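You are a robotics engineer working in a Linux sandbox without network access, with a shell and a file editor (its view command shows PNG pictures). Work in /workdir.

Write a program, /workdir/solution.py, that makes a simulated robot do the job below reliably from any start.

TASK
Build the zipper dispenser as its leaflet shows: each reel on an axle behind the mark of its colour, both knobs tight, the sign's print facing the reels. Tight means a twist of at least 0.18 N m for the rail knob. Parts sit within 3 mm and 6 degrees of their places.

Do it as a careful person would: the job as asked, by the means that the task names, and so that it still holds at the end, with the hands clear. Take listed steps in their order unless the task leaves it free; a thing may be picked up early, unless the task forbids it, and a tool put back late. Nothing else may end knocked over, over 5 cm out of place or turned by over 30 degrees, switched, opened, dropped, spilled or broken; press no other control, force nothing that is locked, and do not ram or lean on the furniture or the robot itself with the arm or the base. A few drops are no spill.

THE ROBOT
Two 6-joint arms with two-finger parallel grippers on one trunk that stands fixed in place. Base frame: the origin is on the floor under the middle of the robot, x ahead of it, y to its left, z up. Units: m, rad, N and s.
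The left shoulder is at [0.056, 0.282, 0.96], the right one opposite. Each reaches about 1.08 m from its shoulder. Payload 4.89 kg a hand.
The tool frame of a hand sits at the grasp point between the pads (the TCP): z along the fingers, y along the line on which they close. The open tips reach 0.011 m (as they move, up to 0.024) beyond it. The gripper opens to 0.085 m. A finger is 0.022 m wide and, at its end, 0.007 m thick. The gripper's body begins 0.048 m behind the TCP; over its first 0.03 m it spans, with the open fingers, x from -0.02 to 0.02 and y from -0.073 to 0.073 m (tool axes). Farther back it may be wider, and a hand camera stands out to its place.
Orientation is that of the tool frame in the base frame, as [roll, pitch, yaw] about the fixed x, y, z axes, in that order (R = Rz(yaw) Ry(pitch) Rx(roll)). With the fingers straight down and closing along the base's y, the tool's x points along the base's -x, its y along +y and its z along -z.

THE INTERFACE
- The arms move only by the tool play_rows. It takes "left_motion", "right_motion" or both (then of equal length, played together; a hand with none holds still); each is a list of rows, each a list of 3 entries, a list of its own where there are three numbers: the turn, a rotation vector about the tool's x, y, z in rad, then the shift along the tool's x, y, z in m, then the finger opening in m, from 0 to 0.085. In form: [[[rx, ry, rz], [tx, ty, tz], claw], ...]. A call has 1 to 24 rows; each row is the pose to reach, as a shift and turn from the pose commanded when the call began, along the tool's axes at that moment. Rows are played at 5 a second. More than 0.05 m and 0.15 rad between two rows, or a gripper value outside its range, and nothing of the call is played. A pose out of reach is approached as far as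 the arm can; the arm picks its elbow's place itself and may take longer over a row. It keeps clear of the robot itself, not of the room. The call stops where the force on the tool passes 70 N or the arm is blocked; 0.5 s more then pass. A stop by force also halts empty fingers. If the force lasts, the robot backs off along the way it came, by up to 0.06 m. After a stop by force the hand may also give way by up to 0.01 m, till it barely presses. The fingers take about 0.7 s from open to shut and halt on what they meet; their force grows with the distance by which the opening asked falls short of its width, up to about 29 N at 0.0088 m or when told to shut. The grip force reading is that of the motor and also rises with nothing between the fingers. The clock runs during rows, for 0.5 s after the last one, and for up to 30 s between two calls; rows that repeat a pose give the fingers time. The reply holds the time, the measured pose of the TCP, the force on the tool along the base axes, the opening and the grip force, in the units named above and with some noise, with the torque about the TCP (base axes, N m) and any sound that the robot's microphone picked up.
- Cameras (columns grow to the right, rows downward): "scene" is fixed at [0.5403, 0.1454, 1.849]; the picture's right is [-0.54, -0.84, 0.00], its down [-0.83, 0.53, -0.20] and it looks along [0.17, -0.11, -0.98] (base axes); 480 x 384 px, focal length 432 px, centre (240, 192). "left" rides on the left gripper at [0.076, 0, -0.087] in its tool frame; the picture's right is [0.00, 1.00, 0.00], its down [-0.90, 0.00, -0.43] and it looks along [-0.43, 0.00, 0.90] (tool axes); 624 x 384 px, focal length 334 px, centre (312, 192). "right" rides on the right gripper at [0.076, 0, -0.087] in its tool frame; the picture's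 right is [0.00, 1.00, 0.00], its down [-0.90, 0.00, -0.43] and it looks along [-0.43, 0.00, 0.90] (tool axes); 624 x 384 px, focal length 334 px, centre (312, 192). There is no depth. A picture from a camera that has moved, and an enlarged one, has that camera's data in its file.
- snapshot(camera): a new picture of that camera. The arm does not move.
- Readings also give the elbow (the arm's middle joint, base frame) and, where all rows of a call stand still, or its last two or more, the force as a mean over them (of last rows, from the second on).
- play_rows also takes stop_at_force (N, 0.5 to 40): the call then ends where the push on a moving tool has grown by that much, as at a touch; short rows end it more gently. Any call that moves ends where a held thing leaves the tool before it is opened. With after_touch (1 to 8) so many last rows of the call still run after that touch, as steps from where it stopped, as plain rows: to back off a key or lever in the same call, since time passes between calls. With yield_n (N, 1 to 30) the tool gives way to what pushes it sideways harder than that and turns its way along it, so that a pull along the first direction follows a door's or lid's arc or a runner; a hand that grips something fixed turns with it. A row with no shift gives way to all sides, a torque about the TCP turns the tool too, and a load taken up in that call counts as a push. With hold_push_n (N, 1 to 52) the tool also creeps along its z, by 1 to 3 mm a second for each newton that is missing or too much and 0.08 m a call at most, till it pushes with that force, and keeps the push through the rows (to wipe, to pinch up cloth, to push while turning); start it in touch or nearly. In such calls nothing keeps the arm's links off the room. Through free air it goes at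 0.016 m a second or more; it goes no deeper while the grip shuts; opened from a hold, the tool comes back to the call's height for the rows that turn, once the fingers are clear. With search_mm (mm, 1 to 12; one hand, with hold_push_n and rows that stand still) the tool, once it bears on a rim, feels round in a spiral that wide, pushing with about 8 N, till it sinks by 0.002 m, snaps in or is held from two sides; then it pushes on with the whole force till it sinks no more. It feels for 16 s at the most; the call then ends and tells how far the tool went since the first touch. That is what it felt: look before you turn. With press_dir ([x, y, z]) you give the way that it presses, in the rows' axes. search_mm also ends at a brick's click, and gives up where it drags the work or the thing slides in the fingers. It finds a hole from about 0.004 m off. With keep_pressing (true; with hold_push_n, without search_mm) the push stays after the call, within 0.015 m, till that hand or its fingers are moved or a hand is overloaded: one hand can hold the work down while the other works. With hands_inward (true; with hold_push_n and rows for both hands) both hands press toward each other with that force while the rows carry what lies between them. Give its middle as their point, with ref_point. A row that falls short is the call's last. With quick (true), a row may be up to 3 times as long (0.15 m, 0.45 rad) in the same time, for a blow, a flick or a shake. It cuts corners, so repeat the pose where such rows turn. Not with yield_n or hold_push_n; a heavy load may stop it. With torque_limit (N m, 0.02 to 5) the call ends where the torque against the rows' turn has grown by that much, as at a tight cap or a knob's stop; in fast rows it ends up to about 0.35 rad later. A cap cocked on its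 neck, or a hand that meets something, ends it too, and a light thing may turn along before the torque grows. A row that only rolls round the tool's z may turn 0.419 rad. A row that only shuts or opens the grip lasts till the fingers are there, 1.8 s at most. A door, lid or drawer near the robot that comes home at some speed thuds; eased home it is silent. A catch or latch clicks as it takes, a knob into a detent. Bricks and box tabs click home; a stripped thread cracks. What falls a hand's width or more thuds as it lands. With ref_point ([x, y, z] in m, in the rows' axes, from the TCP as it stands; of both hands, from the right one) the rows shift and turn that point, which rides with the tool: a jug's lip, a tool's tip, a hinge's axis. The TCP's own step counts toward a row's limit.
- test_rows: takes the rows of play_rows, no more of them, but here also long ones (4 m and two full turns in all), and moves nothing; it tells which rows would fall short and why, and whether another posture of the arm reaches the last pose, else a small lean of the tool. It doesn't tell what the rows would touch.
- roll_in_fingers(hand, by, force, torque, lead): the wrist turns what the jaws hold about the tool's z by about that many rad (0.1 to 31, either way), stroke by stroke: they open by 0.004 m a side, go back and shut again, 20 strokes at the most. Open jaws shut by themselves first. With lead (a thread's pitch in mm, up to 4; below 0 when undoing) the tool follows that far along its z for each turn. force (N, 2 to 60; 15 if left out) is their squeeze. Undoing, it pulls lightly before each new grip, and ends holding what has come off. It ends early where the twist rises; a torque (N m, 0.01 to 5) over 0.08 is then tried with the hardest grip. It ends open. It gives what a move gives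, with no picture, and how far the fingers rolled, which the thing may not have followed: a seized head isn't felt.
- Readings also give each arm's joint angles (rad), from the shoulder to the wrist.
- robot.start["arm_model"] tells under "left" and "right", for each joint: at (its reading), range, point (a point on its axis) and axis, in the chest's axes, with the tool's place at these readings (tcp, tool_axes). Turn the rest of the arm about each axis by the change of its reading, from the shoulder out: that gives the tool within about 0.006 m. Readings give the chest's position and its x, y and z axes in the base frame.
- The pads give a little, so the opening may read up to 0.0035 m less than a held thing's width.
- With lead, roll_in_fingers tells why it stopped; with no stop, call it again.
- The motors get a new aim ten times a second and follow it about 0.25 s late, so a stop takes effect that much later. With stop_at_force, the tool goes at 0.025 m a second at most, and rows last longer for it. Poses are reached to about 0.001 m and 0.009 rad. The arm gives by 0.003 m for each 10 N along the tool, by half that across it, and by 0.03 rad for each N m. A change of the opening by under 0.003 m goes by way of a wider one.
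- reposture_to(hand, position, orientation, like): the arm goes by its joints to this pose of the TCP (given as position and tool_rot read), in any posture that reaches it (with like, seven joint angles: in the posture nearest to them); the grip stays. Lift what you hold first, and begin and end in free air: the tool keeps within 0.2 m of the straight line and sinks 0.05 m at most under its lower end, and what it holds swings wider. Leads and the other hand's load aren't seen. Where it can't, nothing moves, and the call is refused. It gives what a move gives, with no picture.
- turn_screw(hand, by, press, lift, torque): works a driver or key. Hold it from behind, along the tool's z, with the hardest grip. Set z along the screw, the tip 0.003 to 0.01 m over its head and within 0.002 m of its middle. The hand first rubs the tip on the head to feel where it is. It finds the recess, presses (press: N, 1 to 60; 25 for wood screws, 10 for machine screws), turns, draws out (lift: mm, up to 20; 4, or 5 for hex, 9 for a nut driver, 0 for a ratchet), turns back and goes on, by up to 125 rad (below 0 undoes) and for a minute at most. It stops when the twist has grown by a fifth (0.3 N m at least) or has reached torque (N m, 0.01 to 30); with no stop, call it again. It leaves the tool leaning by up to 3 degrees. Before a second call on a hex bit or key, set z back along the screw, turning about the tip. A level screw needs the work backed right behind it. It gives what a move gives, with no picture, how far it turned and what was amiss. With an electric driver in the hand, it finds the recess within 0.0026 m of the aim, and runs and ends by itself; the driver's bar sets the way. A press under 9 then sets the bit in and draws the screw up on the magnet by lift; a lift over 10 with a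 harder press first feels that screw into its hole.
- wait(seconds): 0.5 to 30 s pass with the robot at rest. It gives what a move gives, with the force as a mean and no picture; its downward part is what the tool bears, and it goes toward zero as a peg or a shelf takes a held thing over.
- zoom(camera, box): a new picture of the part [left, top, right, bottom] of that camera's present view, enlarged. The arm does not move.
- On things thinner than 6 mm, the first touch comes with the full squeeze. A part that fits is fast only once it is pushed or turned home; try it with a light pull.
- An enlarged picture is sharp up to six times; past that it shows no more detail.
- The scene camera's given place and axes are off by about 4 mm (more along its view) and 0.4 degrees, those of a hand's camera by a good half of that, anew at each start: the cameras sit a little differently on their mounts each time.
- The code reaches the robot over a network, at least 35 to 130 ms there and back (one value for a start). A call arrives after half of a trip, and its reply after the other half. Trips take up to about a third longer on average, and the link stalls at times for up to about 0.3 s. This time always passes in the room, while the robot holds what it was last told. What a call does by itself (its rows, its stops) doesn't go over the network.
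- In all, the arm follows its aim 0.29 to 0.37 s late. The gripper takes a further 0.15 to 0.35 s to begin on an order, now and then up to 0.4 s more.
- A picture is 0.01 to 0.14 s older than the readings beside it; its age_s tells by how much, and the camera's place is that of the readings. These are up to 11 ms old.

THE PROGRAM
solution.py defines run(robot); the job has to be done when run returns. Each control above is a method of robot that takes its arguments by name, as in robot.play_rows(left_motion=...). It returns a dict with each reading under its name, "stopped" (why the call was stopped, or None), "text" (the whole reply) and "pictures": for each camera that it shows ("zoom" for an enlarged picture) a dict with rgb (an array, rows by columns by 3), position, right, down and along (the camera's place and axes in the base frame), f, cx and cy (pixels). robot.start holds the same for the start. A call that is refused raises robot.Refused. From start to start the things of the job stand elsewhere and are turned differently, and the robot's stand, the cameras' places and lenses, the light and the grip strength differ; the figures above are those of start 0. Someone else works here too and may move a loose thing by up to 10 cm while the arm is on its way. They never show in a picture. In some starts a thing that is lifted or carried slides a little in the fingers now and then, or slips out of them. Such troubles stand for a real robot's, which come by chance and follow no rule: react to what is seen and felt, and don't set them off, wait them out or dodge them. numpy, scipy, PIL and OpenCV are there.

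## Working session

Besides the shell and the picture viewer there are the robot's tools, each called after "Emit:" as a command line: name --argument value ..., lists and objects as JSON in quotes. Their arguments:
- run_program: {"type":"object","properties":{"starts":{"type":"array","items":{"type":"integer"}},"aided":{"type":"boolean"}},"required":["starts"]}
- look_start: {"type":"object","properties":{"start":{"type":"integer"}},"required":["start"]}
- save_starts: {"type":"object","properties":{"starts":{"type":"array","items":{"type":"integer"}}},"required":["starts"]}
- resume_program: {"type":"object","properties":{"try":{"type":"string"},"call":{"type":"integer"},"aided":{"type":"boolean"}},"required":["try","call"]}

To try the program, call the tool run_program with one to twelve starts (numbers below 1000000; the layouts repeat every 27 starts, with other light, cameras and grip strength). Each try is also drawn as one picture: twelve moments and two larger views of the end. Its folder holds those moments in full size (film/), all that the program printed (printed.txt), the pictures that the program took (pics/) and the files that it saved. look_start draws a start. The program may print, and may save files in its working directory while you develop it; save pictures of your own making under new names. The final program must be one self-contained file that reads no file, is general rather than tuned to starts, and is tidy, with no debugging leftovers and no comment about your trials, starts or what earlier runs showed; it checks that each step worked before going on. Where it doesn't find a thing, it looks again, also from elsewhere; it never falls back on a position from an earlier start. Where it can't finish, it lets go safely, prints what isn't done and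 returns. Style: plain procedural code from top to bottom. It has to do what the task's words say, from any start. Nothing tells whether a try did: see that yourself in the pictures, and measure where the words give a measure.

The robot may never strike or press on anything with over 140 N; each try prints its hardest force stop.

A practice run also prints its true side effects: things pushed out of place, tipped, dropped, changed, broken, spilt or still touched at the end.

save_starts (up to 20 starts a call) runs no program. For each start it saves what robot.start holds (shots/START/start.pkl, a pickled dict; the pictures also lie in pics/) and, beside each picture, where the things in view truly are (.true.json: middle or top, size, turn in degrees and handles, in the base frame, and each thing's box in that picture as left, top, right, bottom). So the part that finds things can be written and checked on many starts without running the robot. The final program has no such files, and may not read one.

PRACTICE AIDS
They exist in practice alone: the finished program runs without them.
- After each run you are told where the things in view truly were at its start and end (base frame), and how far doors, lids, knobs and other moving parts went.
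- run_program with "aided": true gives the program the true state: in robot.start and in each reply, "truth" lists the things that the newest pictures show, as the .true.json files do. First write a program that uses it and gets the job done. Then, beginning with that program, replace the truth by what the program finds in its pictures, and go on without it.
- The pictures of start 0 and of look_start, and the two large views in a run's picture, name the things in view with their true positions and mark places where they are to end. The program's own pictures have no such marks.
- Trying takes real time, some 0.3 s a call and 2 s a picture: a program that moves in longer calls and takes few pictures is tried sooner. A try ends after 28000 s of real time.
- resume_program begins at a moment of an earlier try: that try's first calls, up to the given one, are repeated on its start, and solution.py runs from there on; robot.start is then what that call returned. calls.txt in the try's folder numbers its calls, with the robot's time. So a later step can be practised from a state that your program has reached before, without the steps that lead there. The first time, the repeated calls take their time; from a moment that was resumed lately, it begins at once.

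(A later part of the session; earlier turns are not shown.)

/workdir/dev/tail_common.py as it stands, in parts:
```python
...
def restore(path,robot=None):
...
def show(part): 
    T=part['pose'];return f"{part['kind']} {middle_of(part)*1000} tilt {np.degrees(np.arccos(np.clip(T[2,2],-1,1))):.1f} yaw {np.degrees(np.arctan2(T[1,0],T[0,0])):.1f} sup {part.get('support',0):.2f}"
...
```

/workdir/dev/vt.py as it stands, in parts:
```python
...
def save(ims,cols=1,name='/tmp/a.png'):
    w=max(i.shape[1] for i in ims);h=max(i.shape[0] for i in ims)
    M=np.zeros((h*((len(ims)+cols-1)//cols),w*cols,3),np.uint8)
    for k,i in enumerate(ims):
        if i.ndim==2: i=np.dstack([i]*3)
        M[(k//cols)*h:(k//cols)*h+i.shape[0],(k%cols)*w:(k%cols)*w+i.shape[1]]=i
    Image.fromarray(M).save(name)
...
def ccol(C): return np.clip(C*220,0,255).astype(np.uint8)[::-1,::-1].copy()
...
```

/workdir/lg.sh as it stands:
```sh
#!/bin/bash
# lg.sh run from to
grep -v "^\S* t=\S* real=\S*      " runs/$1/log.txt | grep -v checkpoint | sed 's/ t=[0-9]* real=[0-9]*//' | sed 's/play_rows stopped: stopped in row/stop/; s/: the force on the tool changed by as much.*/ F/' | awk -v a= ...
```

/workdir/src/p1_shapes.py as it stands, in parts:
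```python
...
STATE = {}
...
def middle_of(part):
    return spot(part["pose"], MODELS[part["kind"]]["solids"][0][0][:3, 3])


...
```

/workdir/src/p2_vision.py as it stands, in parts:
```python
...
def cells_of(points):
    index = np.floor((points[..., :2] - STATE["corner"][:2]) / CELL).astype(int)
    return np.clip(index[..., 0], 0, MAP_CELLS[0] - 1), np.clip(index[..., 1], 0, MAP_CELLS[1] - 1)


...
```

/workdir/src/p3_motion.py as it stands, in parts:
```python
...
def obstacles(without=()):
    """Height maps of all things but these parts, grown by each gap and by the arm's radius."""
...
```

Emit:
run_program --starts '[0,1,2,5,6,7]' --aided true

```text
start 0: the program ran to its end; ended at 2371 s after 1014 calls; force stops 0; side effects: none; picture: runs/019_start0/film.png
truly, at the start (base frame, m): slotted upright middle [0.724, -0.367, 0.781], turned 57.0 degrees; slotted upright middle [0.813, -0.349, 0.781], turned 94.0 degrees; slotted upright middle [0.938, -0.091, 0.781], turned -18.0 degrees; slotted upright middle [0.608, 0.055, 0.781], turned 8.0 degrees; slotted upright middle [0.647, -0.321, 0.79], turned 159.0 degrees; reel axle middle [0.653, 0.408, 0.767], turned 180.0 degrees; black zipper tape reel middle [0.744, 0.298, 0.791], turned 180.0 degrees; reel axle middle [0.653, 0.318, 0.767], turned 180.0 degrees; pink zipper tape reel middle [0.863, 0.418, 0.791], turned 180.0 degrees; reel axle middle [0.647, -0.142, 0.767], turned 180.0 degrees; teal zipper tape reel middle [0.745, 0.418, 0.791], turned 180.0 degrees; reel axle middle [0.647, -0.232, 0.767], turned 180.0 degrees; yellow zipper tape reel middle [0.862, 0.298, 0.791], turned 180.0 degrees; guide rail middle [0.657, 0.073, 0.756], turned -90.0 degrees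; header sign middle [0.894, -0.197, 0.828], turned -90.0 degrees; rail knob middle [0.654, 0.253, 0.759], turned -90.0 degrees
truly, at the end (base frame, m): slotted upright middle [0.813, 0.074, 0.796], turned 90.0 degrees; slotted upright middle [0.813, 0.018, 0.796], turned -90.0 degrees; slotted upright middle [0.813, -0.039, 0.796], turned 90.0 degrees; slotted upright middle [0.813, 0.186, 0.796], turned -90.0 degrees; slotted upright middle [0.813, 0.13, 0.796], turned -90.0 degrees; reel axle middle [0.813, 0.101, 0.821], turned 180.0 degrees; black zipper tape reel middle [0.812, 0.156, 0.82], turned 180.0 degrees; reel axle middle [0.812, 0.157, 0.821], turned 180.0 degrees; pink zipper tape reel middle [0.813, 0.101, 0.82], turned -180.0 degrees; reel axle middle [0.813, 0.045, 0.821], turned -180.0 degrees; teal zipper tape reel middle [0.813, 0.045, 0.82], turned -180.0 degrees; yellow zipper tape reel middle [0.813, -0.011, 0.82], turned -180.0 degrees; guide rail middle [0.737, 0.073, 0.778], turned -90.0 degrees; header sign middle [0.869, 0.074, 0.831], turned -90.0 degrees; rail knob middle [0.738, 0.202, 0.795], turned -109.0 degrees; rail knob middle [0.737, -0.054, 0.795], turned -95.0 degrees
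Looking the bench over again: the left arm stopped on its way: stopped in row 22 (left hand): the force on the tool changed by as much as was asked; the commanded pose now lies on the row's line, as far along as the tool got
The dispenser is built.

start 1: the program ran to its end; ended at 2635 s after 1113 calls; force stops 0; side effects: none; picture: runs/019_start1/film.png
truly, at the start (base frame, m): slotted upright middle [1.035, -0.314, 0.781], turned 148.0 degrees; slotted upright middle [0.987, -0.389, 0.781], turned 164.0 degrees; slotted upright middle [0.86, -0.407, 0.791], turned -16.0 degrees; slotted upright middle [0.652, -0.191, 0.781], turned 14.0 degrees; slotted upright middle [0.77, -0.426, 0.79], turned 58.0 degrees; reel axle middle [0.703, 0.308, 0.767], turned 180.0 degrees; black zipper tape reel middle [0.794, 0.198, 0.791], turned 180.0 degrees; reel axle middle [0.703, 0.218, 0.767], turned 180.0 degrees; pink zipper tape reel middle [0.912, 0.318, 0.791], turned 180.0 degrees; reel axle middle [0.697, -0.242, 0.767], turned 180.0 degrees; teal zipper tape reel middle [0.794, 0.318, 0.791], turned 180.0 degrees; reel axle middle [0.697, -0.332, 0.767], turned 180.0 degrees; yellow zipper tape reel middle [0.912, 0.198, 0.791], turned 180.0 degrees; guide rail middle [0.707, -0.027, 0.756], turned -90.0 degrees; header sign middle [0.944, -0.297, 0.828], turned -90.0 degrees; rail knob middle [0.704, 0.153, 0.759], turned -90.0 degrees
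truly, at the end (base frame, m): slotted upright middle [0.862, -0.137, 0.796], turned 90.0 degrees; slotted upright middle [0.863, -0.081, 0.796], turned 90.0 degrees; slotted upright middle [0.863, -0.025, 0.796], turned 90.0 degrees; slotted upright middle [0.863, 0.087, 0.796], turned -90.0 degrees; slotted upright middle [0.863, 0.031, 0.796], turned 90.0 degrees; black zipper tape reel middle [0.863, 0.059, 0.82], turned 0.0 degrees; pink zipper tape reel middle [0.864, 0.002, 0.82], turned 0.0 degrees; teal zipper tape reel middle [0.863, -0.055, 0.82], turned 0.0 degrees; yellow zipper tape reel middle [0.862, -0.11, 0.82], turned 0.0 degrees; guide rail middle [0.787, -0.024, 0.778], turned -90.0 degrees; header sign middle [0.912, -0.296, 0.771], turned -92.0 degrees; rail knob middle [0.787, 0.103, 0.795], turned -103.0 degrees; rail knob middle [0.786, -0.153, 0.795], turned -105.0 degrees
Looking the bench over again: there is no way for the sign
Looking the bench over again: no such part is to be seen where it can be gripped
Looking the bench over again: the sign isn't where it was
Not done: sign

start 2: the program ran to its end; ended at 2784 s after 1183 calls; force stops 0; side effects: none; picture: runs/019_start2/film.png
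truly, at the start (base frame, m): slotted upright middle [0.66, -0.325, 0.79], turned 72.0 degrees; slotted upright middle [0.762, -0.315, 0.79], turned 177.0 degrees; slotted upright middle [0.965, -0.043, 0.752], turned -24.0 degrees; slotted upright middle [0.956, -0.197, 0.781], turned 14.0 degrees; slotted upright middle [0.606, -0.147, 0.781], turned 158.0 degrees; reel axle middle [0.653, 0.408, 0.767], turned 180.0 degrees; black zipper tape reel middle [0.744, 0.298, 0.791], turned 180.0 degrees; reel axle middle [0.653, 0.318, 0.767], turned 180.0 degrees; pink zipper tape reel middle [0.863, 0.418, 0.791], turned 180.0 degrees; reel axle middle [0.647, -0.142, 0.767], turned 180.0 degrees; teal zipper tape reel middle [0.745, 0.418, 0.791], turned 180.0 degrees; reel axle middle [0.647, -0.232, 0.767], turned 180.0 degrees; yellow zipper tape reel middle [0.862, 0.298, 0.791], turned 180.0 degrees; guide rail middle [0.635, 0.072, 0.756], turned 88.0 degrees; header sign middle [0.894, -0.197, 0.828], turned -90.0 degrees; rail knob middle [0.654, 0.253, 0.759], turned -90.0 degrees
truly, at the end (base frame, m): slotted upright middle [0.812, 0.072, 0.796], turned 90.0 degrees; slotted upright middle [0.812, 0.128, 0.796], turned -90.0 degrees; slotted upright middle [0.813, -0.04, 0.796], turned 90.0 degrees; slotted upright middle [0.812, 0.016, 0.796], turned 91.0 degrees; slotted upright middle [0.811, 0.184, 0.796], turned 90.0 degrees; reel axle middle [0.812, 0.045, 0.821], turned -179.0 degrees; black zipper tape reel middle [0.812, 0.155, 0.82], turned -180.0 degrees; reel axle middle [0.811, 0.099, 0.821], turned -180.0 degrees; pink zipper tape reel middle [0.811, 0.1, 0.82], turned -180.0 degrees; reel axle middle [0.812, 0.155, 0.821], turned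 -180.0 degrees; teal zipper tape reel middle [0.812, 0.045, 0.82], turned -179.0 degrees; yellow zipper tape reel middle [0.813, -0.012, 0.82], turned -179.0 degrees; guide rail middle [0.736, 0.071, 0.778], turned 90.0 degrees; header sign middle [0.868, 0.071, 0.831], turned -90.0 degrees; rail knob middle [0.735, 0.199, 0.795], turned -109.0 degrees; rail knob middle [0.737, -0.057, 0.795], turned 86.0 degrees
Looking the bench over again: the upright has been moved
Looking the bench over again: the left arm stopped on its way: stopped in row 20 (left hand): the force on the tool changed by as much as was asked; the commanded pose now lies on the row's line, as far along as the tool got
The dispenser is built.

start 5: the program ran to its end; ended at 3041 s after 1348 calls; force stops 0; side effects: none; picture: runs/019_start5/film.png
truly, at the start (base frame, m): slotted upright middle [0.973, -0.247, 0.781], turned -64.0 degrees; slotted upright middle [0.738, -0.366, 0.781], turned -97.0 degrees; slotted upright middle [0.642, -0.303, 0.79], turned 91.0 degrees; slotted upright middle [0.717, -0.132, 0.792], turned -90.0 degrees; slotted upright middle [0.742, -0.245, 0.778], turned -85.0 degrees; reel axle middle [0.653, 0.408, 0.767], turned 180.0 degrees; black zipper tape reel middle [0.744, 0.298, 0.791], turned 180.0 degrees; reel axle middle [0.653, 0.318, 0.767], turned 180.0 degrees; pink zipper tape reel middle [0.863, 0.418, 0.791], turned 180.0 degrees; reel axle middle [0.647, -0.142, 0.767], turned 180.0 degrees; teal zipper tape reel middle [0.745, 0.418, 0.791], turned 180.0 degrees; reel axle middle [0.647, -0.232, 0.767], turned 180.0 degrees; yellow zipper tape reel middle [0.862, 0.298, 0.791], turned 180.0 degrees; guide rail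 middle [0.657, 0.073, 0.756], turned -90.0 degrees; header sign middle [0.894, -0.197, 0.828], turned -90.0 degrees; rail knob middle [0.654, 0.253, 0.759], turned -90.0 degrees
truly, at the end (base frame, m): slotted upright middle [0.814, 0.018, 0.796], turned -90.0 degrees; slotted upright middle [0.814, 0.074, 0.796], turned 90.0 degrees; slotted upright middle [0.814, 0.13, 0.796], turned 90.0 degrees; slotted upright middle [0.814, 0.186, 0.796], turned -90.0 degrees; slotted upright middle [0.814, -0.038, 0.796], turned 90.0 degrees; reel axle middle [0.814, 0.159, 0.821], turned 0.0 degrees; black zipper tape reel middle [0.813, 0.157, 0.82], turned 180.0 degrees; reel axle middle [0.814, -0.009, 0.821], turned -180.0 degrees; pink zipper tape reel middle [0.814, 0.102, 0.82], turned 180.0 degrees; reel axle middle [0.814, 0.103, 0.821], turned 0.0 degrees; teal zipper tape reel middle [0.814, 0.047, 0.82], turned 180.0 degrees; reel axle middle [0.814, 0.047, 0.821], turned 180.0 degrees; yellow zipper tape reel middle [0.814, -0.007, 0.82], turned 180.0 degrees; guide rail middle [0.738, 0.075, 0.778], turned -90.0 degrees; header sign middle [0.87, 0.074, 0.831], turned -90.0 degrees; rail knob middle [0.737, 0.202, 0.795], turned -109.0 degrees
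Trying again: there is no way for the axle
Trying again: the axle doesn't go in
Looking the bench over again: the axle doesn't go in
Looking the bench over again: the right arm stopped on its way: out of reach
The dispenser is built.

start 6: the program ran to its end; ended at 2327 s after 992 calls; force stops 0; side effects: none; picture: runs/019_start6/film.png
truly, at the start (base frame, m): slotted upright middle [0.607, -0.332, 0.781], turned 34.0 degrees; slotted upright middle [0.859, -0.31, 0.79], turned 76.0 degrees; slotted upright middle [0.969, -0.037, 0.779], turned -78.0 degrees; slotted upright middle [0.656, -0.398, 0.752], turned -118.0 degrees; reel axle middle [0.653, 0.408, 0.767], turned 180.0 degrees; black zipper tape reel middle [0.744, 0.298, 0.791], turned 180.0 degrees; reel axle middle [0.653, 0.318, 0.767], turned 180.0 degrees; pink zipper tape reel middle [0.863, 0.418, 0.791], turned 180.0 degrees; reel axle middle [0.647, -0.142, 0.767], turned 180.0 degrees; teal zipper tape reel middle [0.745, 0.418, 0.791], turned 180.0 degrees; reel axle middle [0.647, -0.232, 0.767], turned 180.0 degrees; yellow zipper tape reel middle [0.862, 0.298, 0.791], turned 180.0 degrees; guide rail middle [0.657, 0.073, 0.756], turned -90.0 degrees; header sign middle [0.894, -0.197, 0.828], turned -90.0 degrees; rail knob middle [0.654, 0.253, 0.759], turned -90.0 degrees; rail knob middle [0.717, -0.272, 0.759], turned -90.0 degrees
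truly, at the end (base frame, m): slotted upright middle [0.812, 0.018, 0.796], turned -91.0 degrees; slotted upright middle [0.813, 0.186, 0.796], turned 89.0 degrees; slotted upright middle [0.813, 0.13, 0.796], turned 90.0 degrees; slotted upright middle [0.812, -0.038, 0.796], turned -91.0 degrees; slotted upright middle [0.813, 0.074, 0.796], turned 90.0 degrees; reel axle middle [0.813, 0.047, 0.821], turned 179.0 degrees; black zipper tape reel middle [0.813, 0.159, 0.82], turned 180.0 degrees; reel axle middle [0.813, 0.102, 0.821], turned 179.0 degrees; pink zipper tape reel middle [0.813, 0.103, 0.82], turned 179.0 degrees; reel axle middle [0.813, 0.159, 0.821], turned 0.0 degrees; teal zipper tape reel middle [0.813, 0.046, 0.82], turned 179.0 degrees; yellow zipper tape reel middle [0.812, -0.01, 0.82], turned 180.0 degrees; guide rail middle [0.737, 0.075, 0.778], turned -90.0 degrees; header sign middle [0.868, 0.074, 0.831], turned -90.0 degrees; rail knob middle [0.737, 0.203, 0.795], turned -107.0 degrees; rail knob middle [0.735, -0.053, 0.795], turned -112.0 degrees
Looking the bench over again: no such part is to be seen where it can be gripped
The dispenser is built.

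start 7: the program ran to its end; ended at 2364 s after 1329 calls; force stops 0; side effects: none; picture: runs/019_start7/film.png
truly, at the start (base frame, m): slotted upright middle [0.953, -0.28, 0.781], turned 70.0 degrees; slotted upright middle [0.707, -0.446, 0.781], turned 94.0 degrees; slotted upright middle [0.957, -0.034, 0.754], turned -125.0 degrees; slotted upright middle [0.717, -0.232, 0.792], turned -90.0 degrees; slotted upright middle [0.862, -0.364, 0.788], turned 170.0 degrees; reel axle middle [0.653, 0.308, 0.767], turned 180.0 degrees; black zipper tape reel middle [0.744, 0.198, 0.791], turned 180.0 degrees; reel axle middle [0.653, 0.218, 0.767], turned 180.0 degrees; pink zipper tape reel middle [0.862, 0.318, 0.791], turned 180.0 degrees; reel axle middle [0.647, -0.242, 0.767], turned 180.0 degrees; teal zipper tape reel middle [0.744, 0.318, 0.791], turned 180.0 degrees; reel axle middle [0.647, -0.332, 0.767], turned 180.0 degrees; yellow zipper tape reel middle [0.862, 0.198, 0.791], turned 180.0 degrees; guide rail middle [0.657, -0.027, 0.756], turned -90.0 degrees; header sign middle [0.897, -0.297, 0.828], turned -90.0 degrees; rail knob middle [0.654, 0.153, 0.759], turned -90.0 degrees
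truly, at the end (base frame, m): slotted upright middle [0.814, -0.083, 0.796], turned 90.0 degrees; slotted upright middle [0.814, 0.028, 0.796], turned -90.0 degrees; slotted upright middle [0.814, -0.139, 0.796], turned 89.0 degrees; slotted upright middle [0.814, 0.085, 0.796], turned -90.0 degrees; slotted upright middle [0.814, -0.027, 0.796], turned -90.0 degrees; reel axle middle [0.653, 0.308, 0.767], turned 180.0 degrees; black zipper tape reel middle [0.744, 0.198, 0.791], turned 180.0 degrees; reel axle middle [0.653, 0.218, 0.767], turned 180.0 degrees; pink zipper tape reel middle [0.862, 0.318, 0.791], turned 180.0 degrees; reel axle middle [0.647, -0.242, 0.767], turned 180.0 degrees; teal zipper tape reel middle [0.744, 0.318, 0.791], turned 180.0 degrees; reel axle middle [0.647, -0.332, 0.767], turned 180.0 degrees; yellow zipper tape reel middle [0.862, 0.198, 0.791], turned 180.0 degrees; guide rail middle [0.708, -0.027, 0.756], turned -91.0 degrees; header sign middle [0.897, -0.297, 0.828], turned -90.0 degrees; rail knob middle [0.654, 0.153, 0.759], turned -90.0 degrees
Looking the bench over again: the right arm stopped on its way: stopped in row 7 (right hand): the held thing left the tool; the commanded pose is now the measured one
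Trying again: there is no way for the upright
Trying again: there is no way for the upright
Looking the bench over again: there is no way for the upright
Trying again: there is no way for the upright
Trying again: there is no way for the upright
Looking the bench over again: there is no way for the upright
Looking the bench over again: the right arm stopped on its way: stopped in row 6 (right hand): the held thing left the tool; the commanded pose is now the measured one
Looking the bench over again: no such part is to be seen where it can be gripped
Looking the bench over again: no such part is to be seen where it can be gripped
Not done: rail, knob 1, knob 2, reel 1, reel 2, reel 3, reel 4, sign
```

```bash
cd /workdir; for s in 0 1 2 5 6 7; do echo "--- $s"; ./lg.sh 019_start$s 0 9999 200 | grep "TROUBLE\|SLIPPED\|SOUND\|NOT SEATED\|inspect False"; done
```

```text
--- 0
[185]  fingers take_aim upright SLIPPED n 270 sup 0.69 w 50.2 moved [-0.5 -0.1 -1.3] [-0.3  0.4  0.4] off square 0.8 l 0.84 [-0.4  0.  -0.1] r 0.87 [0.1 0.7 1.2] cpu 2
[210]  fingers check_grip upright SLIPPED n 119 sup 0.65 w 49.9 moved [-1.4  1.5  0.2] [ 0.4  0.5 -0.1] off square 0.7 cpu 0
[273]  fingers check_grip upright SLIPPED n 116 sup 0.67 w 49.8 moved [-1.3  1.2  1.2] [0.1 0.7 0.3] off square 0.6 cpu 0
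[306]  fingers check_grip upright SLIPPED n 141 sup 0.75 w 53.8 moved [ 0.5  4.  -0.9] [-6.5  0.5 -3.6] off square 13.4 cpu 0
[311]  fingers check_grip upright SLIPPED n 425 sup 0.74 w 53.8 moved [ 1.5  4.  -1.4] [-6.6  0.3 -3.8] off square 13.2 cpu 0
[567]  fingers check_grip reel SLIPPED n 30 sup 0.70 w 26.1 moved [-2.6 -0.3  5.5] [-0.5 -0.1 -0.1] off square 0.6 cpu 0
[577]  fingers check_grip reel SLIPPED n 30 sup 0.62 w 26.1 moved [-3.2 -0.2  4. ] [-0.4 -0.1 -0. ] off square 0.5 cpu 0
[620]  fingers check_grip axle SLIPPED n 49 sup 0.66 w 12.1 moved [ 0.  -0.3  1. ] [-0.1 -0.3  0.4] off square 0.5 cpu 0
[625]  fingers check_grip axle SLIPPED n 136 sup 0.78 w 12.1 moved [ 0.1 -0.2  1.2] [-0.1  0.4  0.4] off square 0.6 cpu 0
[659]  fingers check_grip reel SLIPPED n 29 sup 0.69 w 25.8 moved [-3.9 -1.3 16. ] [-0.4 15.9  0.1] off square 16.0 cpu 1
[669]  fingers check_grip reel SLIPPED n 32 sup 0.71 w 25.8 moved [-2.2 -0.2  5.4] [-0.4 -0.1 -0. ] off square 0.4 cpu 0
[709]  fingers check_grip axle SLIPPED n 52 sup 0.62 w 12.1 moved [ 0.7  0.5 -1.2] [-0.1  0.3  0.5] off square 0.6 cpu 0
[714]  fingers check_grip axle SLIPPED n 148 sup 0.72 w 11.4 moved [0.3 0.6 0.7] [-0.2 -0.1  1.2] off square 1.3 cpu 0
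[717] TROUBLE the left arm stopped on its way: stopped in row 22 (left hand) F
[924]  fingers check_grip reel SLIPPED n 30 sup 0.67 w 26.6 moved [-5.4 -1.3 14.2] [-0.4 27.9  0.2] off square 28.1 cpu 1
[934]  fingers check_grip reel SLIPPED n 33 sup 0.63 w 26.6 moved [-2.4 -0.2  3.8] [-0.4  0.1 -0.1] off square 0.5 cpu 0
--- 1
[277]  fingers take_aim upright SLIPPED n 192 sup 0.81 w 24.0 moved [ 0.9 -1.4 -2. ] [-0.7 -0.4  0.8] off square 1.1 r 0.70 [0.1 0.  0.1] l 0.78 [0.1 0.1 0.6] cpu 0
[412]  fingers take_aim knob SLIPPED n 87 sup 0.62 w 26.3 moved [-0.1 -1.3 -1.2] [ 0.1 15.9 -0.3] off square 15.8 r 0.77 [ 1.4 -1.4 -1.3] l 0.78 [ 1.  -1.1  0.4] l 0.67 [ 0.5 -0.6  1.1] cpu 2
[416]  fingers check_grip knob SLIPPED n 38 sup 0.73 w 26.3 moved [-1.1  0.3  1.6] [ -0.  -15.7   0. ] off square 0.1 cpu 1
[421]  fingers check_grip knob SLIPPED n 99 sup 0.76 w 26.3 moved [-0.4  0.3  1.2] [ -0.1 -13.2   0. ] off square 2.6 cpu 2
[433]  fingers take_aim knob SLIPPED n 90 sup 0.65 w 26.3 moved [ 0.7 -0.6 -1.4] [  0.2 -11.    0. ] off square 8.4 r 0.87 [ 0.3 -1.6 -0.8] l 0.75 [ 1.  -1.   0.4] l 0.63 [ 0.3 -0.5  1. ] cpu 2
[578]  fingers check_grip reel SLIPPED n 30 sup 0.74 w 25.9 moved [ 0.7 -0.7  0.7] [-0.8 -0.  -0.2] off square 1.0 cpu 0
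[587]  fingers check_grip reel SLIPPED n 30 sup 0.62 w 25.9 moved [-3.3 -0.2  2.9] [-0.3 -0.  -0. ] off square 0.6 cpu 0
[667]  fingers check_grip reel SLIPPED n 29 sup 0.61 w 25.8 moved [-2.6 -0.3  5. ] [-0.4 -0.1 -0.1] off square 0.5 cpu 0
[676]  fingers check_grip reel SLIPPED n 31 sup 0.73 w 25.8 moved [-2.5 -0.1  5.5] [-0.4 -0.1 -0. ] off square 0.5 cpu 0
[723]  fingers check_grip axle SLIPPED n 50 sup 0.60 w 12.1 moved [-0.4  0.2  1.5] [-0.  -0.2  0. ] off square 0.4 cpu 0
[733]  fingers take_aim axle SLIPPED n 95 sup 0.73 w 12.1 moved [ 0.3  0.4 -1.1] [-0.2  1.1  0.5] off square 1.1 l 0.84 [-0.1 -0.1  0.4] r 0.84 [ 0.7 -0.3  0.8] cpu 0
[762]  fingers check_grip reel SLIPPED n 31 sup 0.68 w 26.1 moved [-3.  -0.   5.4] [-0.3 -0.1  0.1] off square 0.2 cpu 0
[794]  fingers check_grip sign SLIPPED n 44 sup 0.69 w 4.9 moved [-26.8  -6.3 -29.6] [ 2.  -8.2 -0.7] off square 8.0 cpu 1
[799]  fingers check_grip sign SLIPPED n 307 sup 0.86 w 4.9 moved [ 5.4 -6.5 -2.2] [ 1.6  4.8 -0.8] off square 5.0 cpu 3
[800] TROUBLE there is no way for the sign
[800] TROUBLE there is no place for the sign
[810] inspect False sign [ 957.4 -298.   844.3] tilt 0.6 yaw -3.2 sup 0.80 cpu 7.3
[955] inspect False sign [1082.8  226.8  825.2] tilt 28.6 yaw 179.4 sup 0.49 cpu 5.0
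[962] inspect False sign [1069.1   54.   816. ] tilt 28.8 yaw 178.4 sup 0.31 cpu 5.2
[969] inspect False sign [938.1 501.6 737. ] tilt 89.4 yaw -134.5 sup 0.22 cpu 5.9
[969] TROUBLE no such part is to be seen where it can be gripped
[1112] inspect False sign [1074.7  129.5  817.5] tilt 30.1 yaw -179.9 sup 0.53 cpu 5.5
[1112] TROUBLE the sign isn't where it was
--- 2
[295]  fingers check_grip upright SLIPPED n 115 sup 0.66 w 49.9 moved [-0.9 -0.3 -0.3] [-0.4  1.  -0.2] off square 1.0 cpu 0
[299]  fingers check_grip upright SLIPPED n 292 sup 0.77 w 49.9 moved [-1.  -0.4 -0.2] [-0.7  1.1 -0.2] off square 1.2 cpu 1
[316] TROUBLE the upright has been moved
[537]  fingers check_grip knob SLIPPED n 38 sup 0.66 w 26.0 moved [-1.7 -1.2  0.9] [ 0.2  9.5 -0.1] off square 9.3 cpu 1
[544]  fingers check_grip knob SLIPPED n 107 sup 0.67 w 26.0 moved [-0.8 -0.9 -0. ] [0. 0. 0.] off square 0.3 cpu 2
[556]  fingers take_aim knob SLIPPED n 100 sup 0.68 w 26.0 moved [ 0.9 -0.5 -0.9] [ 0.3  1.9 -0.1] off square 1.7 l 0.71 [ 0.5  1.3 -0.6] r 0.69 [0.3 0.3 1.3] r 0.49 [-0.2  0.6  0.4] cpu 2
[593]  fingers take_aim knob SLIPPED n 120 sup 0.52 w 25.9 moved [ 1.5  1.  -3.5] [ 0.  0. -0.] off square 0.2 r 0.83 [ 0.3 -0.3 -1.4] l 0.65 [-0.5 -0.2 -0.1] l 0.65 [ 0.9  0.5 -0.1] cpu 2
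[635]  fingers check_grip axle SLIPPED n 49 sup 0.76 w 11.9 moved [-0.1 -0.4 -0.2] [ 0.1 -0.  -0.6] off square 0.6 cpu 0
[644]  fingers check_grip axle SLIPPED n 50 sup 0.60 w 11.7 moved [-0.9  0.3  3.8] [ 0.   2.9 -0.2] off square 2.9 cpu 0
[649]  fingers check_grip axle SLIPPED n 141 sup 0.79 w 11.7 moved [1.1 0.4 1.4] [ 0.1  0.3 -0.3] off square 0.4 cpu 0
[748]  fingers check_grip reel SLIPPED n 30 sup 0.60 w 26.3 moved [-7.2 -1.4 13.8] [-0.5 11.8 -0.1] off square 11.9 cpu 0
[758]  fingers check_grip reel SLIPPED n 31 sup 0.70 w 25.9 moved [-2.7 -1.9  7.8] [-0.9 23.7 -0.3] off square 23.9 cpu 0
[769]  fingers take_aim reel SLIPPED n 138 sup 0.83 w 25.9 moved [-0.9 -1.7  0.9] [ -0.5 -16.1   0.4] off square 16.0 l 0.68 [-1.   0.4  0.6] r 0.75 [ 0.2 -0.5  1.5] cpu 1
[808]  fingers take_aim axle SLIPPED n 87 sup 0.79 w 11.6 moved [ 1.8 -0.1  1.1] [-0.  -0.2  0.1] off square 0.4 l 0.67 [ 0.1 -0.3 -0. ] r 0.73 [0.1 0.4 0.6] cpu 1
[880] TROUBLE the left arm stopped on its way: stopped in row 20 (left hand) F
[1088]  fingers check_grip reel SLIPPED n 29 sup 0.66 w 25.8 moved [-2.2 -0.5  5.2] [-0.4  0.1 -0.3] off square 0.7 cpu 0
[1098]  fingers check_grip reel SLIPPED n 29 sup 0.61 w 25.8 moved [-3.4 -0.5  3.4] [-0.4 -0.  -0.3] off square 0.7 cpu 0
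[1104]  fingers check_grip reel SLIPPED n 199 sup 0.73 w 25.8 moved [ 0.1 -1.4  0.3] [ -0.6 -15.4  -0. ] off square 15.9 cpu 2
--- 5
[296]  fingers check_grip upright SLIPPED n 112 sup 0.72 w 50.2 moved [-0.2  0.  -0.6] [-7.4  5.  15.8] off square 0.4 cpu 1
[301]  fingers check_grip upright SLIPPED n 350 sup 0.75 w 50.2 moved [-0.7  0.  -0.9] [-7.6  4.1 15.8] off square 0.9 cpu 3
[336]  fingers check_grip rail SLIPPED n 51 sup 0.82 w 16.1 moved [-1.4 -0.2  4.4] [-0.   1.4  0.1] off square 1.7 cpu 0
[374]  fingers check_grip knob SLIPPED n 39 sup 0.71 w 26.0 moved [-1.7  0.3  2.1] [ 0. -0.  0.] off square 0.4 cpu 0
[384]  fingers check_grip knob SLIPPED n 39 sup 0.73 w 26.0 moved [-1.6  0.   2.2] [ 0. -0. -0.] off square 0.4 cpu 0
[389]  fingers check_grip knob SLIPPED n 124 sup 0.76 w 26.0 moved [-1.4 -0.1  2. ] [-0.1  2.6 -0.1] off square 2.4 cpu 2
[399]  fingers take_aim knob SLIPPED n 96 sup 0.61 w 26.0 moved [ 2.4  0.1 -2.5] [-0.  0.  0.] off square 2.4 l 0.66 [-0.6 -0.4 -0.5] r 0.83 [-1.1 -0.1 -0.5] r 0.73 [-0.8  0.2 -0.4] cpu 2
[435]  fingers take_aim knob SLIPPED n 111 sup 0.69 w 25.3 moved [ 0.7 -0.1 -2.1] [ 0. -0.  0.] off square 0.2 r 0.87 [-0.8 -0.6 -0.8] l 0.71 [-0.4 -0.1 -0.3] l 0.55 [-0.7 -1.2 -0.9] cpu 2
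[465]  fingers check_grip axle SLIPPED n 49 sup 0.77 w 11.8 moved [-1.3 -0.7  1.1] [-0.   4.2  0.2] off square 4.2 cpu 0
[475]  fingers check_grip axle SLIPPED n 48 sup 0.70 w 11.8 moved [-4.6 -0.6  5.3] [-0.  -0.   0.1] off square 0.2 cpu 0
[480]  fingers check_grip axle SLIPPED n 138 sup 0.69 w 11.8 moved [-1.3 -0.5  1.4] [-0.1 -0.2  0.3] off square 0.4 cpu 2
[552]  fingers check_grip axle SLIPPED n 49 sup 0.67 w 12.1 moved [0.7 0.3 0.7] [ 0.1  0.7 -0.3] off square 0.7 cpu 0
[557]  fingers check_grip axle SLIPPED n 131 sup 0.69 w 12.1 moved [0.6 0.6 1.1] [ 0.4  0.4 -0.3] off square 0.5 cpu 1
[624] TROUBLE there is no way for the axle
[658]  fingers check_grip axle SLIPPED n 47 sup 0.50 w 11.4 moved [-2.8 -1.   5.1] [ 0.   4.2 -0. ] off square 4.1 cpu 0
[662]  fingers check_grip axle SLIPPED n 123 sup 0.69 w 11.4 moved [-2.5 -0.9  3.8] [-0.   1.5  0.2] off square 1.3 cpu 1
[669]  fingers take_aim axle SLIPPED n 84 sup 0.81 w 11.4 moved [-0.8  0.   1.9] [ 0.  -0.2 -0. ] off square 1.1 l 0.28 [0. 0. 0.] r 0.62 [-0.7 -0.2 -2.1] cpu 0
[694] TROUBLE the axle doesn't go in
[699]  fingers check_grip axle SLIPPED n 52 sup 0.64 w 11.4 moved [-4.7 -0.2 17. ] [ -0.  -26.8  -0.1] off square 24.7 cpu 1
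[710] TROUBLE the axle isn't in the fingers
[737]  fingers check_grip axle SLIPPED n 50 sup 0.69 w 11.8 moved [-3.4 -0.8  9. ] [-0.2 -7.1  0.5] off square 7.1 cpu 1
[742]  fingers check_grip axle SLIPPED n 150 sup 0.80 w 11.8 moved [0.1 0.1 0.2] [-0.2 -0.3  1.3] off square 1.2 cpu 0
[777] TROUBLE the axle doesn't go in
[954]  fingers check_grip axle SLIPPED n 53 sup 0.58 w 12.0 moved [-3.7 -0.2 17. ] [  0.1 -12.6   0.1] off square 12.6 cpu 1
[960] TROUBLE the right arm stopped on its way: out of reach
[961] TROUBLE the right arm stopped on its way: out of reach
[1133]  fingers check_grip axle SLIPPED n 48 sup 0.62 w 11.5 moved [-2.   0.4  3. ] [ 0.  -3.1 -0.1] off square 3.0 cpu 0
[1204]  fingers check_grip axle SLIPPED n 46 sup 0.73 w 12.0 moved [-8.4 -0.5 13.5] [ 0.2 -7.6 -0.2] off square 7.6 cpu 1
[1212]  fingers check_grip axle SLIPPED n 47 sup 0.63 w 12.0 moved [-0.7 -0.8  1.5] [ 0.  -1.1 -0.2] off square 1.2 cpu 0
[1249]  fingers check_grip reel SLIPPED n 30 sup 0.65 w 26.0 moved [-2.3  0.2  3.9] [ 0.3 -0.1  0. ] off square 0.6 cpu 0
[1259]  fingers check_grip reel SLIPPED n 29 sup 0.72 w 26.0 moved [-2.6  0.3  4.7] [ 0.3 -0.1  0.1] off square 0.6 cpu 0
--- 6
[271]  fingers check_grip upright SLIPPED n 118 sup 0.60 w 50.1 moved [-0.9 -0.2  5.3] [ 0.  -1.5  0. ] off square 1.4 cpu 0
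[275]  fingers check_grip upright SLIPPED n 369 sup 0.80 w 50.1 moved [0.1 0.  6. ] [-0.1  0.2 -0.4] off square 0.4 cpu 0
[381]  fingers check_grip knob SLIPPED n 38 sup 0.61 w 26.1 moved [-0.9  1.1  0.8] [-0. -0.  0.] off square 0.2 cpu 0
[388]  fingers check_grip knob SLIPPED n 108 sup 0.77 w 26.1 moved [-1.   0.9  0.5] [0. 0. 0.] off square 0.2 cpu 0
[400]  fingers take_aim knob SLIPPED n 106 sup 0.76 w 26.1 moved [ 2.   0.1 -1.3] [0.3 3.4 0.1] off square 3.5 l 0.84 [ 0.7 -0.7 -0.1] r 0.74 [-0.   0.3  0.5] r 0.50 [-0.1  0.4 -0.1] cpu 2
[436]  fingers take_aim knob SLIPPED n 110 sup 0.69 w 26.0 moved [ 0.2  1.  -2.4] [-0.  -1.8 -0.1] off square 1.7 r 0.89 [ 0.5 -1.1 -0.9] l 0.74 [ 1.3 -0.4 -1.1] l 0.59 [ 0.4 -0.7  0. ] cpu 2
[473]  fingers check_grip axle SLIPPED n 47 sup 0.80 w 11.7 moved [-1.7 -0.4  2. ] [ 0.  -3.8 -0. ] off square 3.8 cpu 0
[510]  fingers check_grip reel SLIPPED n 30 sup 0.75 w 25.9 moved [-2.3  0.3  4.2] [0.4 0.1 0. ] off square 0.3 cpu 0
[519]  fingers check_grip reel SLIPPED n 30 sup 0.70 w 25.9 moved [-2.3  0.3  4.6] [0.4 0.1 0. ] off square 0.3 cpu 0
[589]  fingers check_grip reel SLIPPED n 29 sup 0.56 w 25.8 moved [-3.2  0.6  1.7] [0.5 0.1 0.3] off square 0.6 cpu 1
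[598]  fingers check_grip reel SLIPPED n 29 sup 0.61 w 25.8 moved [-2.8  0.5  3.3] [ 0.4 -0.   0.2] off square 0.4 cpu 0
[667]  fingers check_grip reel SLIPPED n 30 sup 0.67 w 25.9 moved [-3.   0.1  4.5] [ 0.3  0.  -0.1] off square 0.1 cpu 0
[677]  fingers check_grip reel SLIPPED n 32 sup 0.71 w 25.9 moved [0.8 0.5 5.6] [0.4 0.2 0.3] off square 0.5 cpu 0
[682]  fingers check_grip reel SLIPPED n 206 sup 0.82 w 25.9 moved [ 0.4 -0.3  7.1] [ 0.2  0.  -0.2] off square 0.1 cpu 0
[689]  fingers take_aim reel SLIPPED n 148 sup 0.88 w 25.9 moved [ 0.7  0.8 -0.2] [ 0.4 -0.   0.5] off square 0.6 l 0.81 [ 0.5 -0.4  0.1] r 0.80 [-0.2  0.4  0.6] cpu 0
[716]  fingers check_grip axle SLIPPED n 49 sup 0.66 w 11.7 moved [-2.4  0.4  4. ] [0.  0.9 0.4] off square 0.9 cpu 0
[721]  fingers check_grip axle SLIPPED n 149 sup 0.79 w 11.7 moved [-0.   0.8  0.4] [-0.  -0.1  1.1] off square 1.2 cpu 0
[778] TROUBLE no such part is to be seen where it can be gripped
--- 7
[197] TROUBLE the right arm stopped on its way: stopped in row 7 (right hand): the held thing left the tool; the commanded pose is now the measured one
[197] TROUBLE the upright isn't in the fingers
[438]  fingers take_aim upright SLIPPED n 235 sup 0.83 w 50.2 moved [ 0.9 -0.1 -0.4] [-0.1 -0.4 -0.8] off square 0.9 r 0.82 [0.1 0.1 0.2] l 0.78 [ 0.1  1.1 -0.1] cpu 0
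[461] TROUBLE there is no way for the upright
[463]  fingers check_grip upright SLIPPED n 34 sup 0.62 w 24.2 moved [-6.5  0.6  4.7] [ 0.6 -3.   0.1] off square 3.3 cpu 1
[494] TROUBLE there is no way for the upright
[522] TROUBLE there is no way for the upright
[701] TROUBLE there is no way for the upright
[701] TROUBLE there is no way for the upright
[724]  fingers check_grip upright SLIPPED n 13 sup 0.56 w 24.0 moved [-1.1  0.2  0.9] [ 0.2  3.  -0.1] off square 3.3 cpu 0
[731] TROUBLE there is no way for the upright
[731] TROUBLE there is no way for the upright
[752] TROUBLE there is no way for the upright
[752] TROUBLE there is no way for the upright
[983]  fingers take_aim upright SLIPPED n 231 sup 0.85 w 50.1 moved [-0.6 -0.5  1.4] [-0.3 -4.6 -0.5] off square 4.6 r 0.87 [0.2 0.  0.4] l 0.71 [ 0.1  0.8 -0. ] cpu 0
[1006] TROUBLE the right arm stopped on its way: stopped in row 6 (right hand): the held thing left the tool; the commanded pose is now the measured one
[1006] TROUBLE the rail isn't in the fingers
[1172] inspect False rail [777.6 371.  739.4] tilt 2.8 yaw 90.8 sup 0.20 cpu 18.3
[1172] TROUBLE no such part is to be seen where it can be gripped
[1328] TROUBLE no such part is to be seen where it can be gripped
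```

```bash
cd /workdir; ./lg.sh 019_start0 690 722 200; echo; ./lg.sh 019_start2 860 885 200; sed -n '712,720p' runs/019_start0/calls.txt | cut -c1-200
```

```text
[694] inspect True reel [862.1 297.3 791.6] tilt 89.9 yaw -0.1 sup 0.86 cpu 0.7
[699] inspect True axle [ 646.2 -232.3  766.2] tilt 90.1 yaw -0.0 sup 0.71 cpu 0.7
[699]   plan_move cost 0.52 cpu 0
[699] plan left cost 0.52 w 12  z pick [  0.  -17.2 -98.5] z place [  0.   17.2 -98.5] tcp in part [ -0.  -18.8  32.3] to [862.1 297.3 791.6] skew 0
[704]  refit take_hold axle sup 0.79 moved [ 1.  -0.5  0. ] [-0. -0.  0.]
[707]  picked, width 12.1 force [-2.7  0.2 -0.3]
[709]  fingers check_grip axle SLIPPED n 52 sup 0.62 w 12.1 moved [ 0.7  0.5 -1.2] [-0.1  0.3  0.5] off square 0.6 cpu 0
[714]  fingers check_grip axle SLIPPED n 148 sup 0.72 w 11.4 moved [0.3 0.6 0.7] [-0.2 -0.1  1.2] off square 1.3 cpu 0
[717]     stop 22 (left hand) F
[717] TROUBLE the left arm stopped on its way: stopped in row 22 (left hand) F
[717] ===== clear_hands ()
[720]  fingers check_grip axle  n 51 sup 0.78 w 11.4 moved [-0.4 -0.1 -1.1] [-0.  -0.2  0.1] off square 1.3 cpu 0

[863] inspect True reel [862.1 296.8 792.6] tilt 89.9 yaw 0.6 sup 0.86 cpu 1.0
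[868] inspect True axle [ 647.7 -231.9  766.5] tilt 90.0 yaw -0.1 sup 0.79 cpu 1.0
[868]   plan_move cost 0.52 cpu 0
[868] plan left cost 0.52 w 12  z pick [  0.  -17.3 -98.5] z place [ -0.2  17.2 -98.5] tcp in part [ -0.  -18.8  32.3] to [862.1 296.8 792.6] skew 0
[873]  refit take_hold axle sup 0.76 moved [-0.6 -0.6  0.1] [-0.  0.  0.]
[876]  picked, width 11.799999999999999 force [ 0.2 -0.5  0.5]
[878]  fingers check_grip axle  n 51 sup 0.80 w 11.8 moved [ 0.1  0.1 -0.8] [-0.  -0.2  0.1] off square 0.3 cpu 0
[880]     stop 20 (left hand) F
[880] TROUBLE the left arm stopped on its way: stopped in row 20 (left hand) F
[880] ===== clear_hands ()
[883]  fingers check_grip axle  n 51 sup 0.82 w 11.8 moved [-0.1 -0.1 -0.5] [-0.  -0.1  0.1] off square 0.2 cpu 0
712 1781.4 s play_rows
713 1784.1 s play_rows
714 1784.2 s zoom
715 1788.8 s play_rows
716 1801.8 s play_rows
717 1816.2 s play_rows
718 1821.5 s play_rows
719 1823.0 s play_rows
720 1823.1 s zoom
```

```bash
cd /workdir; ./lg.sh 019_start1 780 815 220; echo; ./lg.sh 019_start6 760 780 200;  ./lg.sh 019_start6 915 999 200
```

```text
[781]  refit follow base sup 0.80 moved [-0.1 -0.3 -0. ] [0.  0.  0.5]
[781]  refit is_seated reel sup 0.89 moved [-0.9 -0.4 -0.8] [0.4 0.2 0. ] l 0.79 [-1.2  0.2  0.8] r 0.76 [-0.2  0.1  0.2]
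[781] ===== fit_sign ((67, 0, 0),)
[786] inspect True sign [ 946.2 -297.3  827.1] tilt 5.8 yaw -0.0 sup 0.80 cpu 2.0
[786]   plan_move cost 2.84 cpu 1
[786] plan right cost 2.84 w 5  z pick [  3.1  41.9 -90.8] z place [  0.4  50.  -86.6] tcp in part [ -0.  -47.5 148. ] to [918.7 -25.9 757.2] skew 9
[789]  refit take_hold sign sup 0.68 moved [ 0.  -0.  -0.1] [ 0.   0.1 -0.1]
[792]  picked, width 6.4 force [-5.2 -1.   0.4]
[794]  fingers check_grip sign SLIPPED n 44 sup 0.69 w 4.9 moved [-26.8  -6.3 -29.6] [ 2.  -8.2 -0.7] off square 8.0 cpu 1
[799]  fingers check_grip sign SLIPPED n 307 sup 0.86 w 4.9 moved [ 5.4 -6.5 -2.2] [ 1.6  4.8 -0.8] off square 5.0 cpu 3
[800] TROUBLE there is no way for the sign
[800] ===== clear_hands ()
[800] TROUBLE there is no place for the sign
[801]     stop 6 (right hand) F
[803]   let go right
[810] inspect False sign [ 957.4 -298.   844.3] tilt 0.6 yaw -3.2 sup 0.80 cpu 7.3
[810] ===== clear_hands ()

[765]  refit follow base sup 0.80 moved [-0.4  0.3 -0. ] [0.  0.  0.1]
[765]  fingers take_aim reel  n 139 sup 0.88 w 25.9 moved [0.3 0.3 0.4] [ 0.2  0.  -0.1] off square 0.2 l 0.82 [ 0.2 -0.6  0.3] r 0.83 [0.1 0.2 0.9] cpu 0
[769]     stop 2 (left hand) F
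[769]   push left -1.3 [0.5 0.3 1.2] [-10.  10.   0.]
[771]   let go left
[773]  refit follow base sup 0.85 moved [-0.2  0.2 -0. ] [0. 0. 0.]
[773]  refit is_seated reel sup 0.91 moved [-1.   0.6 -0.2] [ 0.2  0.5 -0. ] l 0.88 [ 0.2 -0.4  0.2] r 0.83 [-0.   0.2  0.7]
[773] ===== fit_sign ((67, 0, 0),)
[778] inspect True sign [ 897.4 -198.1  826.7] tilt 5.9 yaw -0.1 sup 0.80 cpu 1.9
[778]   plan_move cost inf cpu 1
[778] TROUBLE no such part is to be seen where it can be gripped
[778] ===== clear_hands ()
[779] ===== clear_hands ()
[918]  refit follow base sup 0.84 moved [ 0.3 -0.5  0. ] [0.  0.  0.1]
[918]  refit is_seated reel sup 0.83 moved [-1.7 -0.1  1.2] [ 0.3 -0.  -0. ]
[918]  refit is_seated reel sup 0.71 moved [0.5 0.7 0.2] [-0.2  0.   0. ]
[918]  refit is_seated reel sup 0.71 moved [-0.3  0.7 -0.6] [-0.1  0.1  0. ]
[918]  refit is_seated reel sup 0.90 moved [ 0.2  0.6 -0.7] [0.1 0.1 0. ]
[918] survey 66 cpu 69
[918] ===== fit_sign ((67, 0, 0),)
[922] inspect True sign [ 897.5 -197.3  826.9] tilt 5.9 yaw -0.1 sup 0.87 cpu 1.0
[922]   plan_move cost 1.44 cpu 0
[922] plan right cost 1.44 w 5  z pick [ -8.8  49.9 -86.2] z place [  0.4  50.  -86.6] tcp in part [ -0.  -27.5 148. ] to [869.   73.7 756. ] skew 0
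[926]  refit take_hold sign sup 0.61 moved [-0.1  0.3  0.4] [-0.2 -0.  -0.2]
[929]  picked, width 5.2 force [-0.8 -0.5 -0.6]
[931]  fingers check_grip sign  n 55 sup 0.80 w 4.9 moved [-0.2  0.   0.3] [ 0.1  0.  -0. ] off square 0.2 cpu 0
[933]  fingers check_grip sign  n 55 sup 0.80 w 4.9 moved [ 0.1 -0.   0.2] [-0.   0.1 -0. ] off square 0.1 cpu 0
[941]  refit follow base sup 0.82 moved [-0.7 -0.3  0. ] [ 0.  0. -0.]
[941]  fingers take_aim sign  n 167 sup 0.75 w 4.9 moved [-0.   0.5 -0.4] [-0.1 -0.1 -0.2] off square 0.2 r 0.70 [0.8 0.2 0.1] l 0.84 [ 0.9 -0.   0.7] l 0.79 [ 0.1  0.2 -1.2] cpu 1
[944]   push left 0.5 [ 0.1  1.3 -1.1] [-30.   0. -10.]
[945]     stop 11 (right hand) F
[947]   push left 0.5 [-0.2 -1.4  3.7] [180.  40.  30.]
[949]   let go right
[951]  refit follow base sup 0.76 moved [-0.6 -0.4  0. ] [0.  0.  0.1]
[951]  refit is_seated sign sup 0.72 moved [ 0.6  2.2 -0.7] [ 0.2 -0.  -0.2] l 0.68 [ 0.3  0.  -0.5] r 0.74 [0.7 0.2 0.3]
[951]   lean fit sup 0.70 [ 0.4  1.1 -0.7] [-0.2  0.  -0.1]
[958]  refit follow base sup 0.79 moved [0.3 0.3 0. ] [ 0.   0.  -0.1]
[958]  refit is_seated sign sup 0.79 moved [ 0.2  0.5 -0.5] [-0.1  0.1 -0.2] l 0.75 [ 0.5  0.3 -0.3] l 0.86 [-0.1 -0.6 -0.3] l 0.82 [-1.3 -0.3 -0.6]
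[958]   lean fit sup 0.80 [ 0.1  0.5 -0.5] [-0.1  0.1 -0.2]
[958] ===== clear_hands ()
[984]  refit follow base sup 0.80 moved [-0.1 -0.   0. ] [-0.  0. -0.]
[984]  refit is_seated reel sup 0.74 moved [-3.1 -1.   1.6] [ 0.5 -0.7  0. ]
[990]  refit follow base sup 0.80 moved [-0.8  0.4  0. ] [ 0.  0. -0.]
[990]  refit is_seated reel sup 0.89 moved [-1.  0.  1.] [ 0.2 -0.  -0. ] l 0.84 [ 0.3 -1.   0.5] l 0.72 [ 0.6 -0.3 -0.4] l 0.81 [ 1.   0.4 -0.4]
[990]  refit is_seated reel sup 0.89 moved [-1.5  0.9  0.8] [-0.3 -0.  -0. ]
[990]  refit is_seated reel sup 0.86 moved [-1.3  0.9 -0.5] [-0.2 -0.  -0. ]
[990]  refit is_seated reel sup 0.91 moved [-0.8  0.4 -0.8] [-0.1 -0.4 -0. ]
[990]  refit is_seated sign sup 0.75 moved [-0.1  1.3  0.2] [0.1 0.1 0.1]
[990]   lean fit sup 0.72 [ 0.1  0.7 -0.1] [ 0.1 -0.1  0.1]
[990] ===== clear_hands ()
[992] END 13
```

```bash
cd /workdir; ls runs/019_start6/ck_*sign* runs/019_start6/ck_77* runs/019_start1/ck_*sign* runs/019_start1/ck_80*; cat > /tmp/t.py <<'EOF'
exec(open('/workdir/dev/vt.py').read())
ims=[]
for ck in ('runs/019_start6/ck_778_clear_hands.pkl','runs/019_start6/ck_918_sign.pkl','runs/019_start1/ck_800_clear_hands.pkl'):
    restore(ck)
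    sign=[p for p in STATE['parts'] if p['kind']=='sign'][0];print(show(sign))
    f=obstacles([sign])
    i,j=cells_of(middle_of(sign))
    w=np.s_[i-70:i+70,j-80:j+80]
    def col(H): return cv2.resize(cv2.applyColorMap(np.clip((np.nan_to_num(H[w],nan=0.72)-0.72)*1000,0,255).astype(np.uint8),cv2.COLORMAP_TURBO)[::-1,::-1,::-1].copy(),None,fx=2.4,fy=2.4,interpolation=cv2.INTER_NEAREST)
    ims+=[col(STATE['map']['heights']),col(STATE['map']['clutter']),col(f[0]),cv2.resize(ccol(STATE['map']['colours'][w]),None,fx=2.4,fy=2.4)]
save(ims,4)
EOF
python3 /tmp/t.py
```

```text
runs/019_start1/ck_1106_sign.pkl
runs/019_start1/ck_781_sign.pkl
runs/019_start1/ck_800_clear_hands.pkl
runs/019_start1/ck_948_sign.pkl
runs/019_start6/ck_773_sign.pkl
runs/019_start6/ck_773_sign.pkl
runs/019_start6/ck_778_clear_hands.pkl
runs/019_start6/ck_779_clear_hands.pkl
runs/019_start6/ck_918_sign.pkl
sign [ 897.4 -198.1  826.7] tilt 174.1 yaw -0.1 sup 0.80
sign [ 897.4 -197.4  827. ] tilt 5.8 yaw -0.1 sup 0.75
sign [ 957.5 -298.   857.4] tilt 0.6 yaw -3.2 sup 0.80
```

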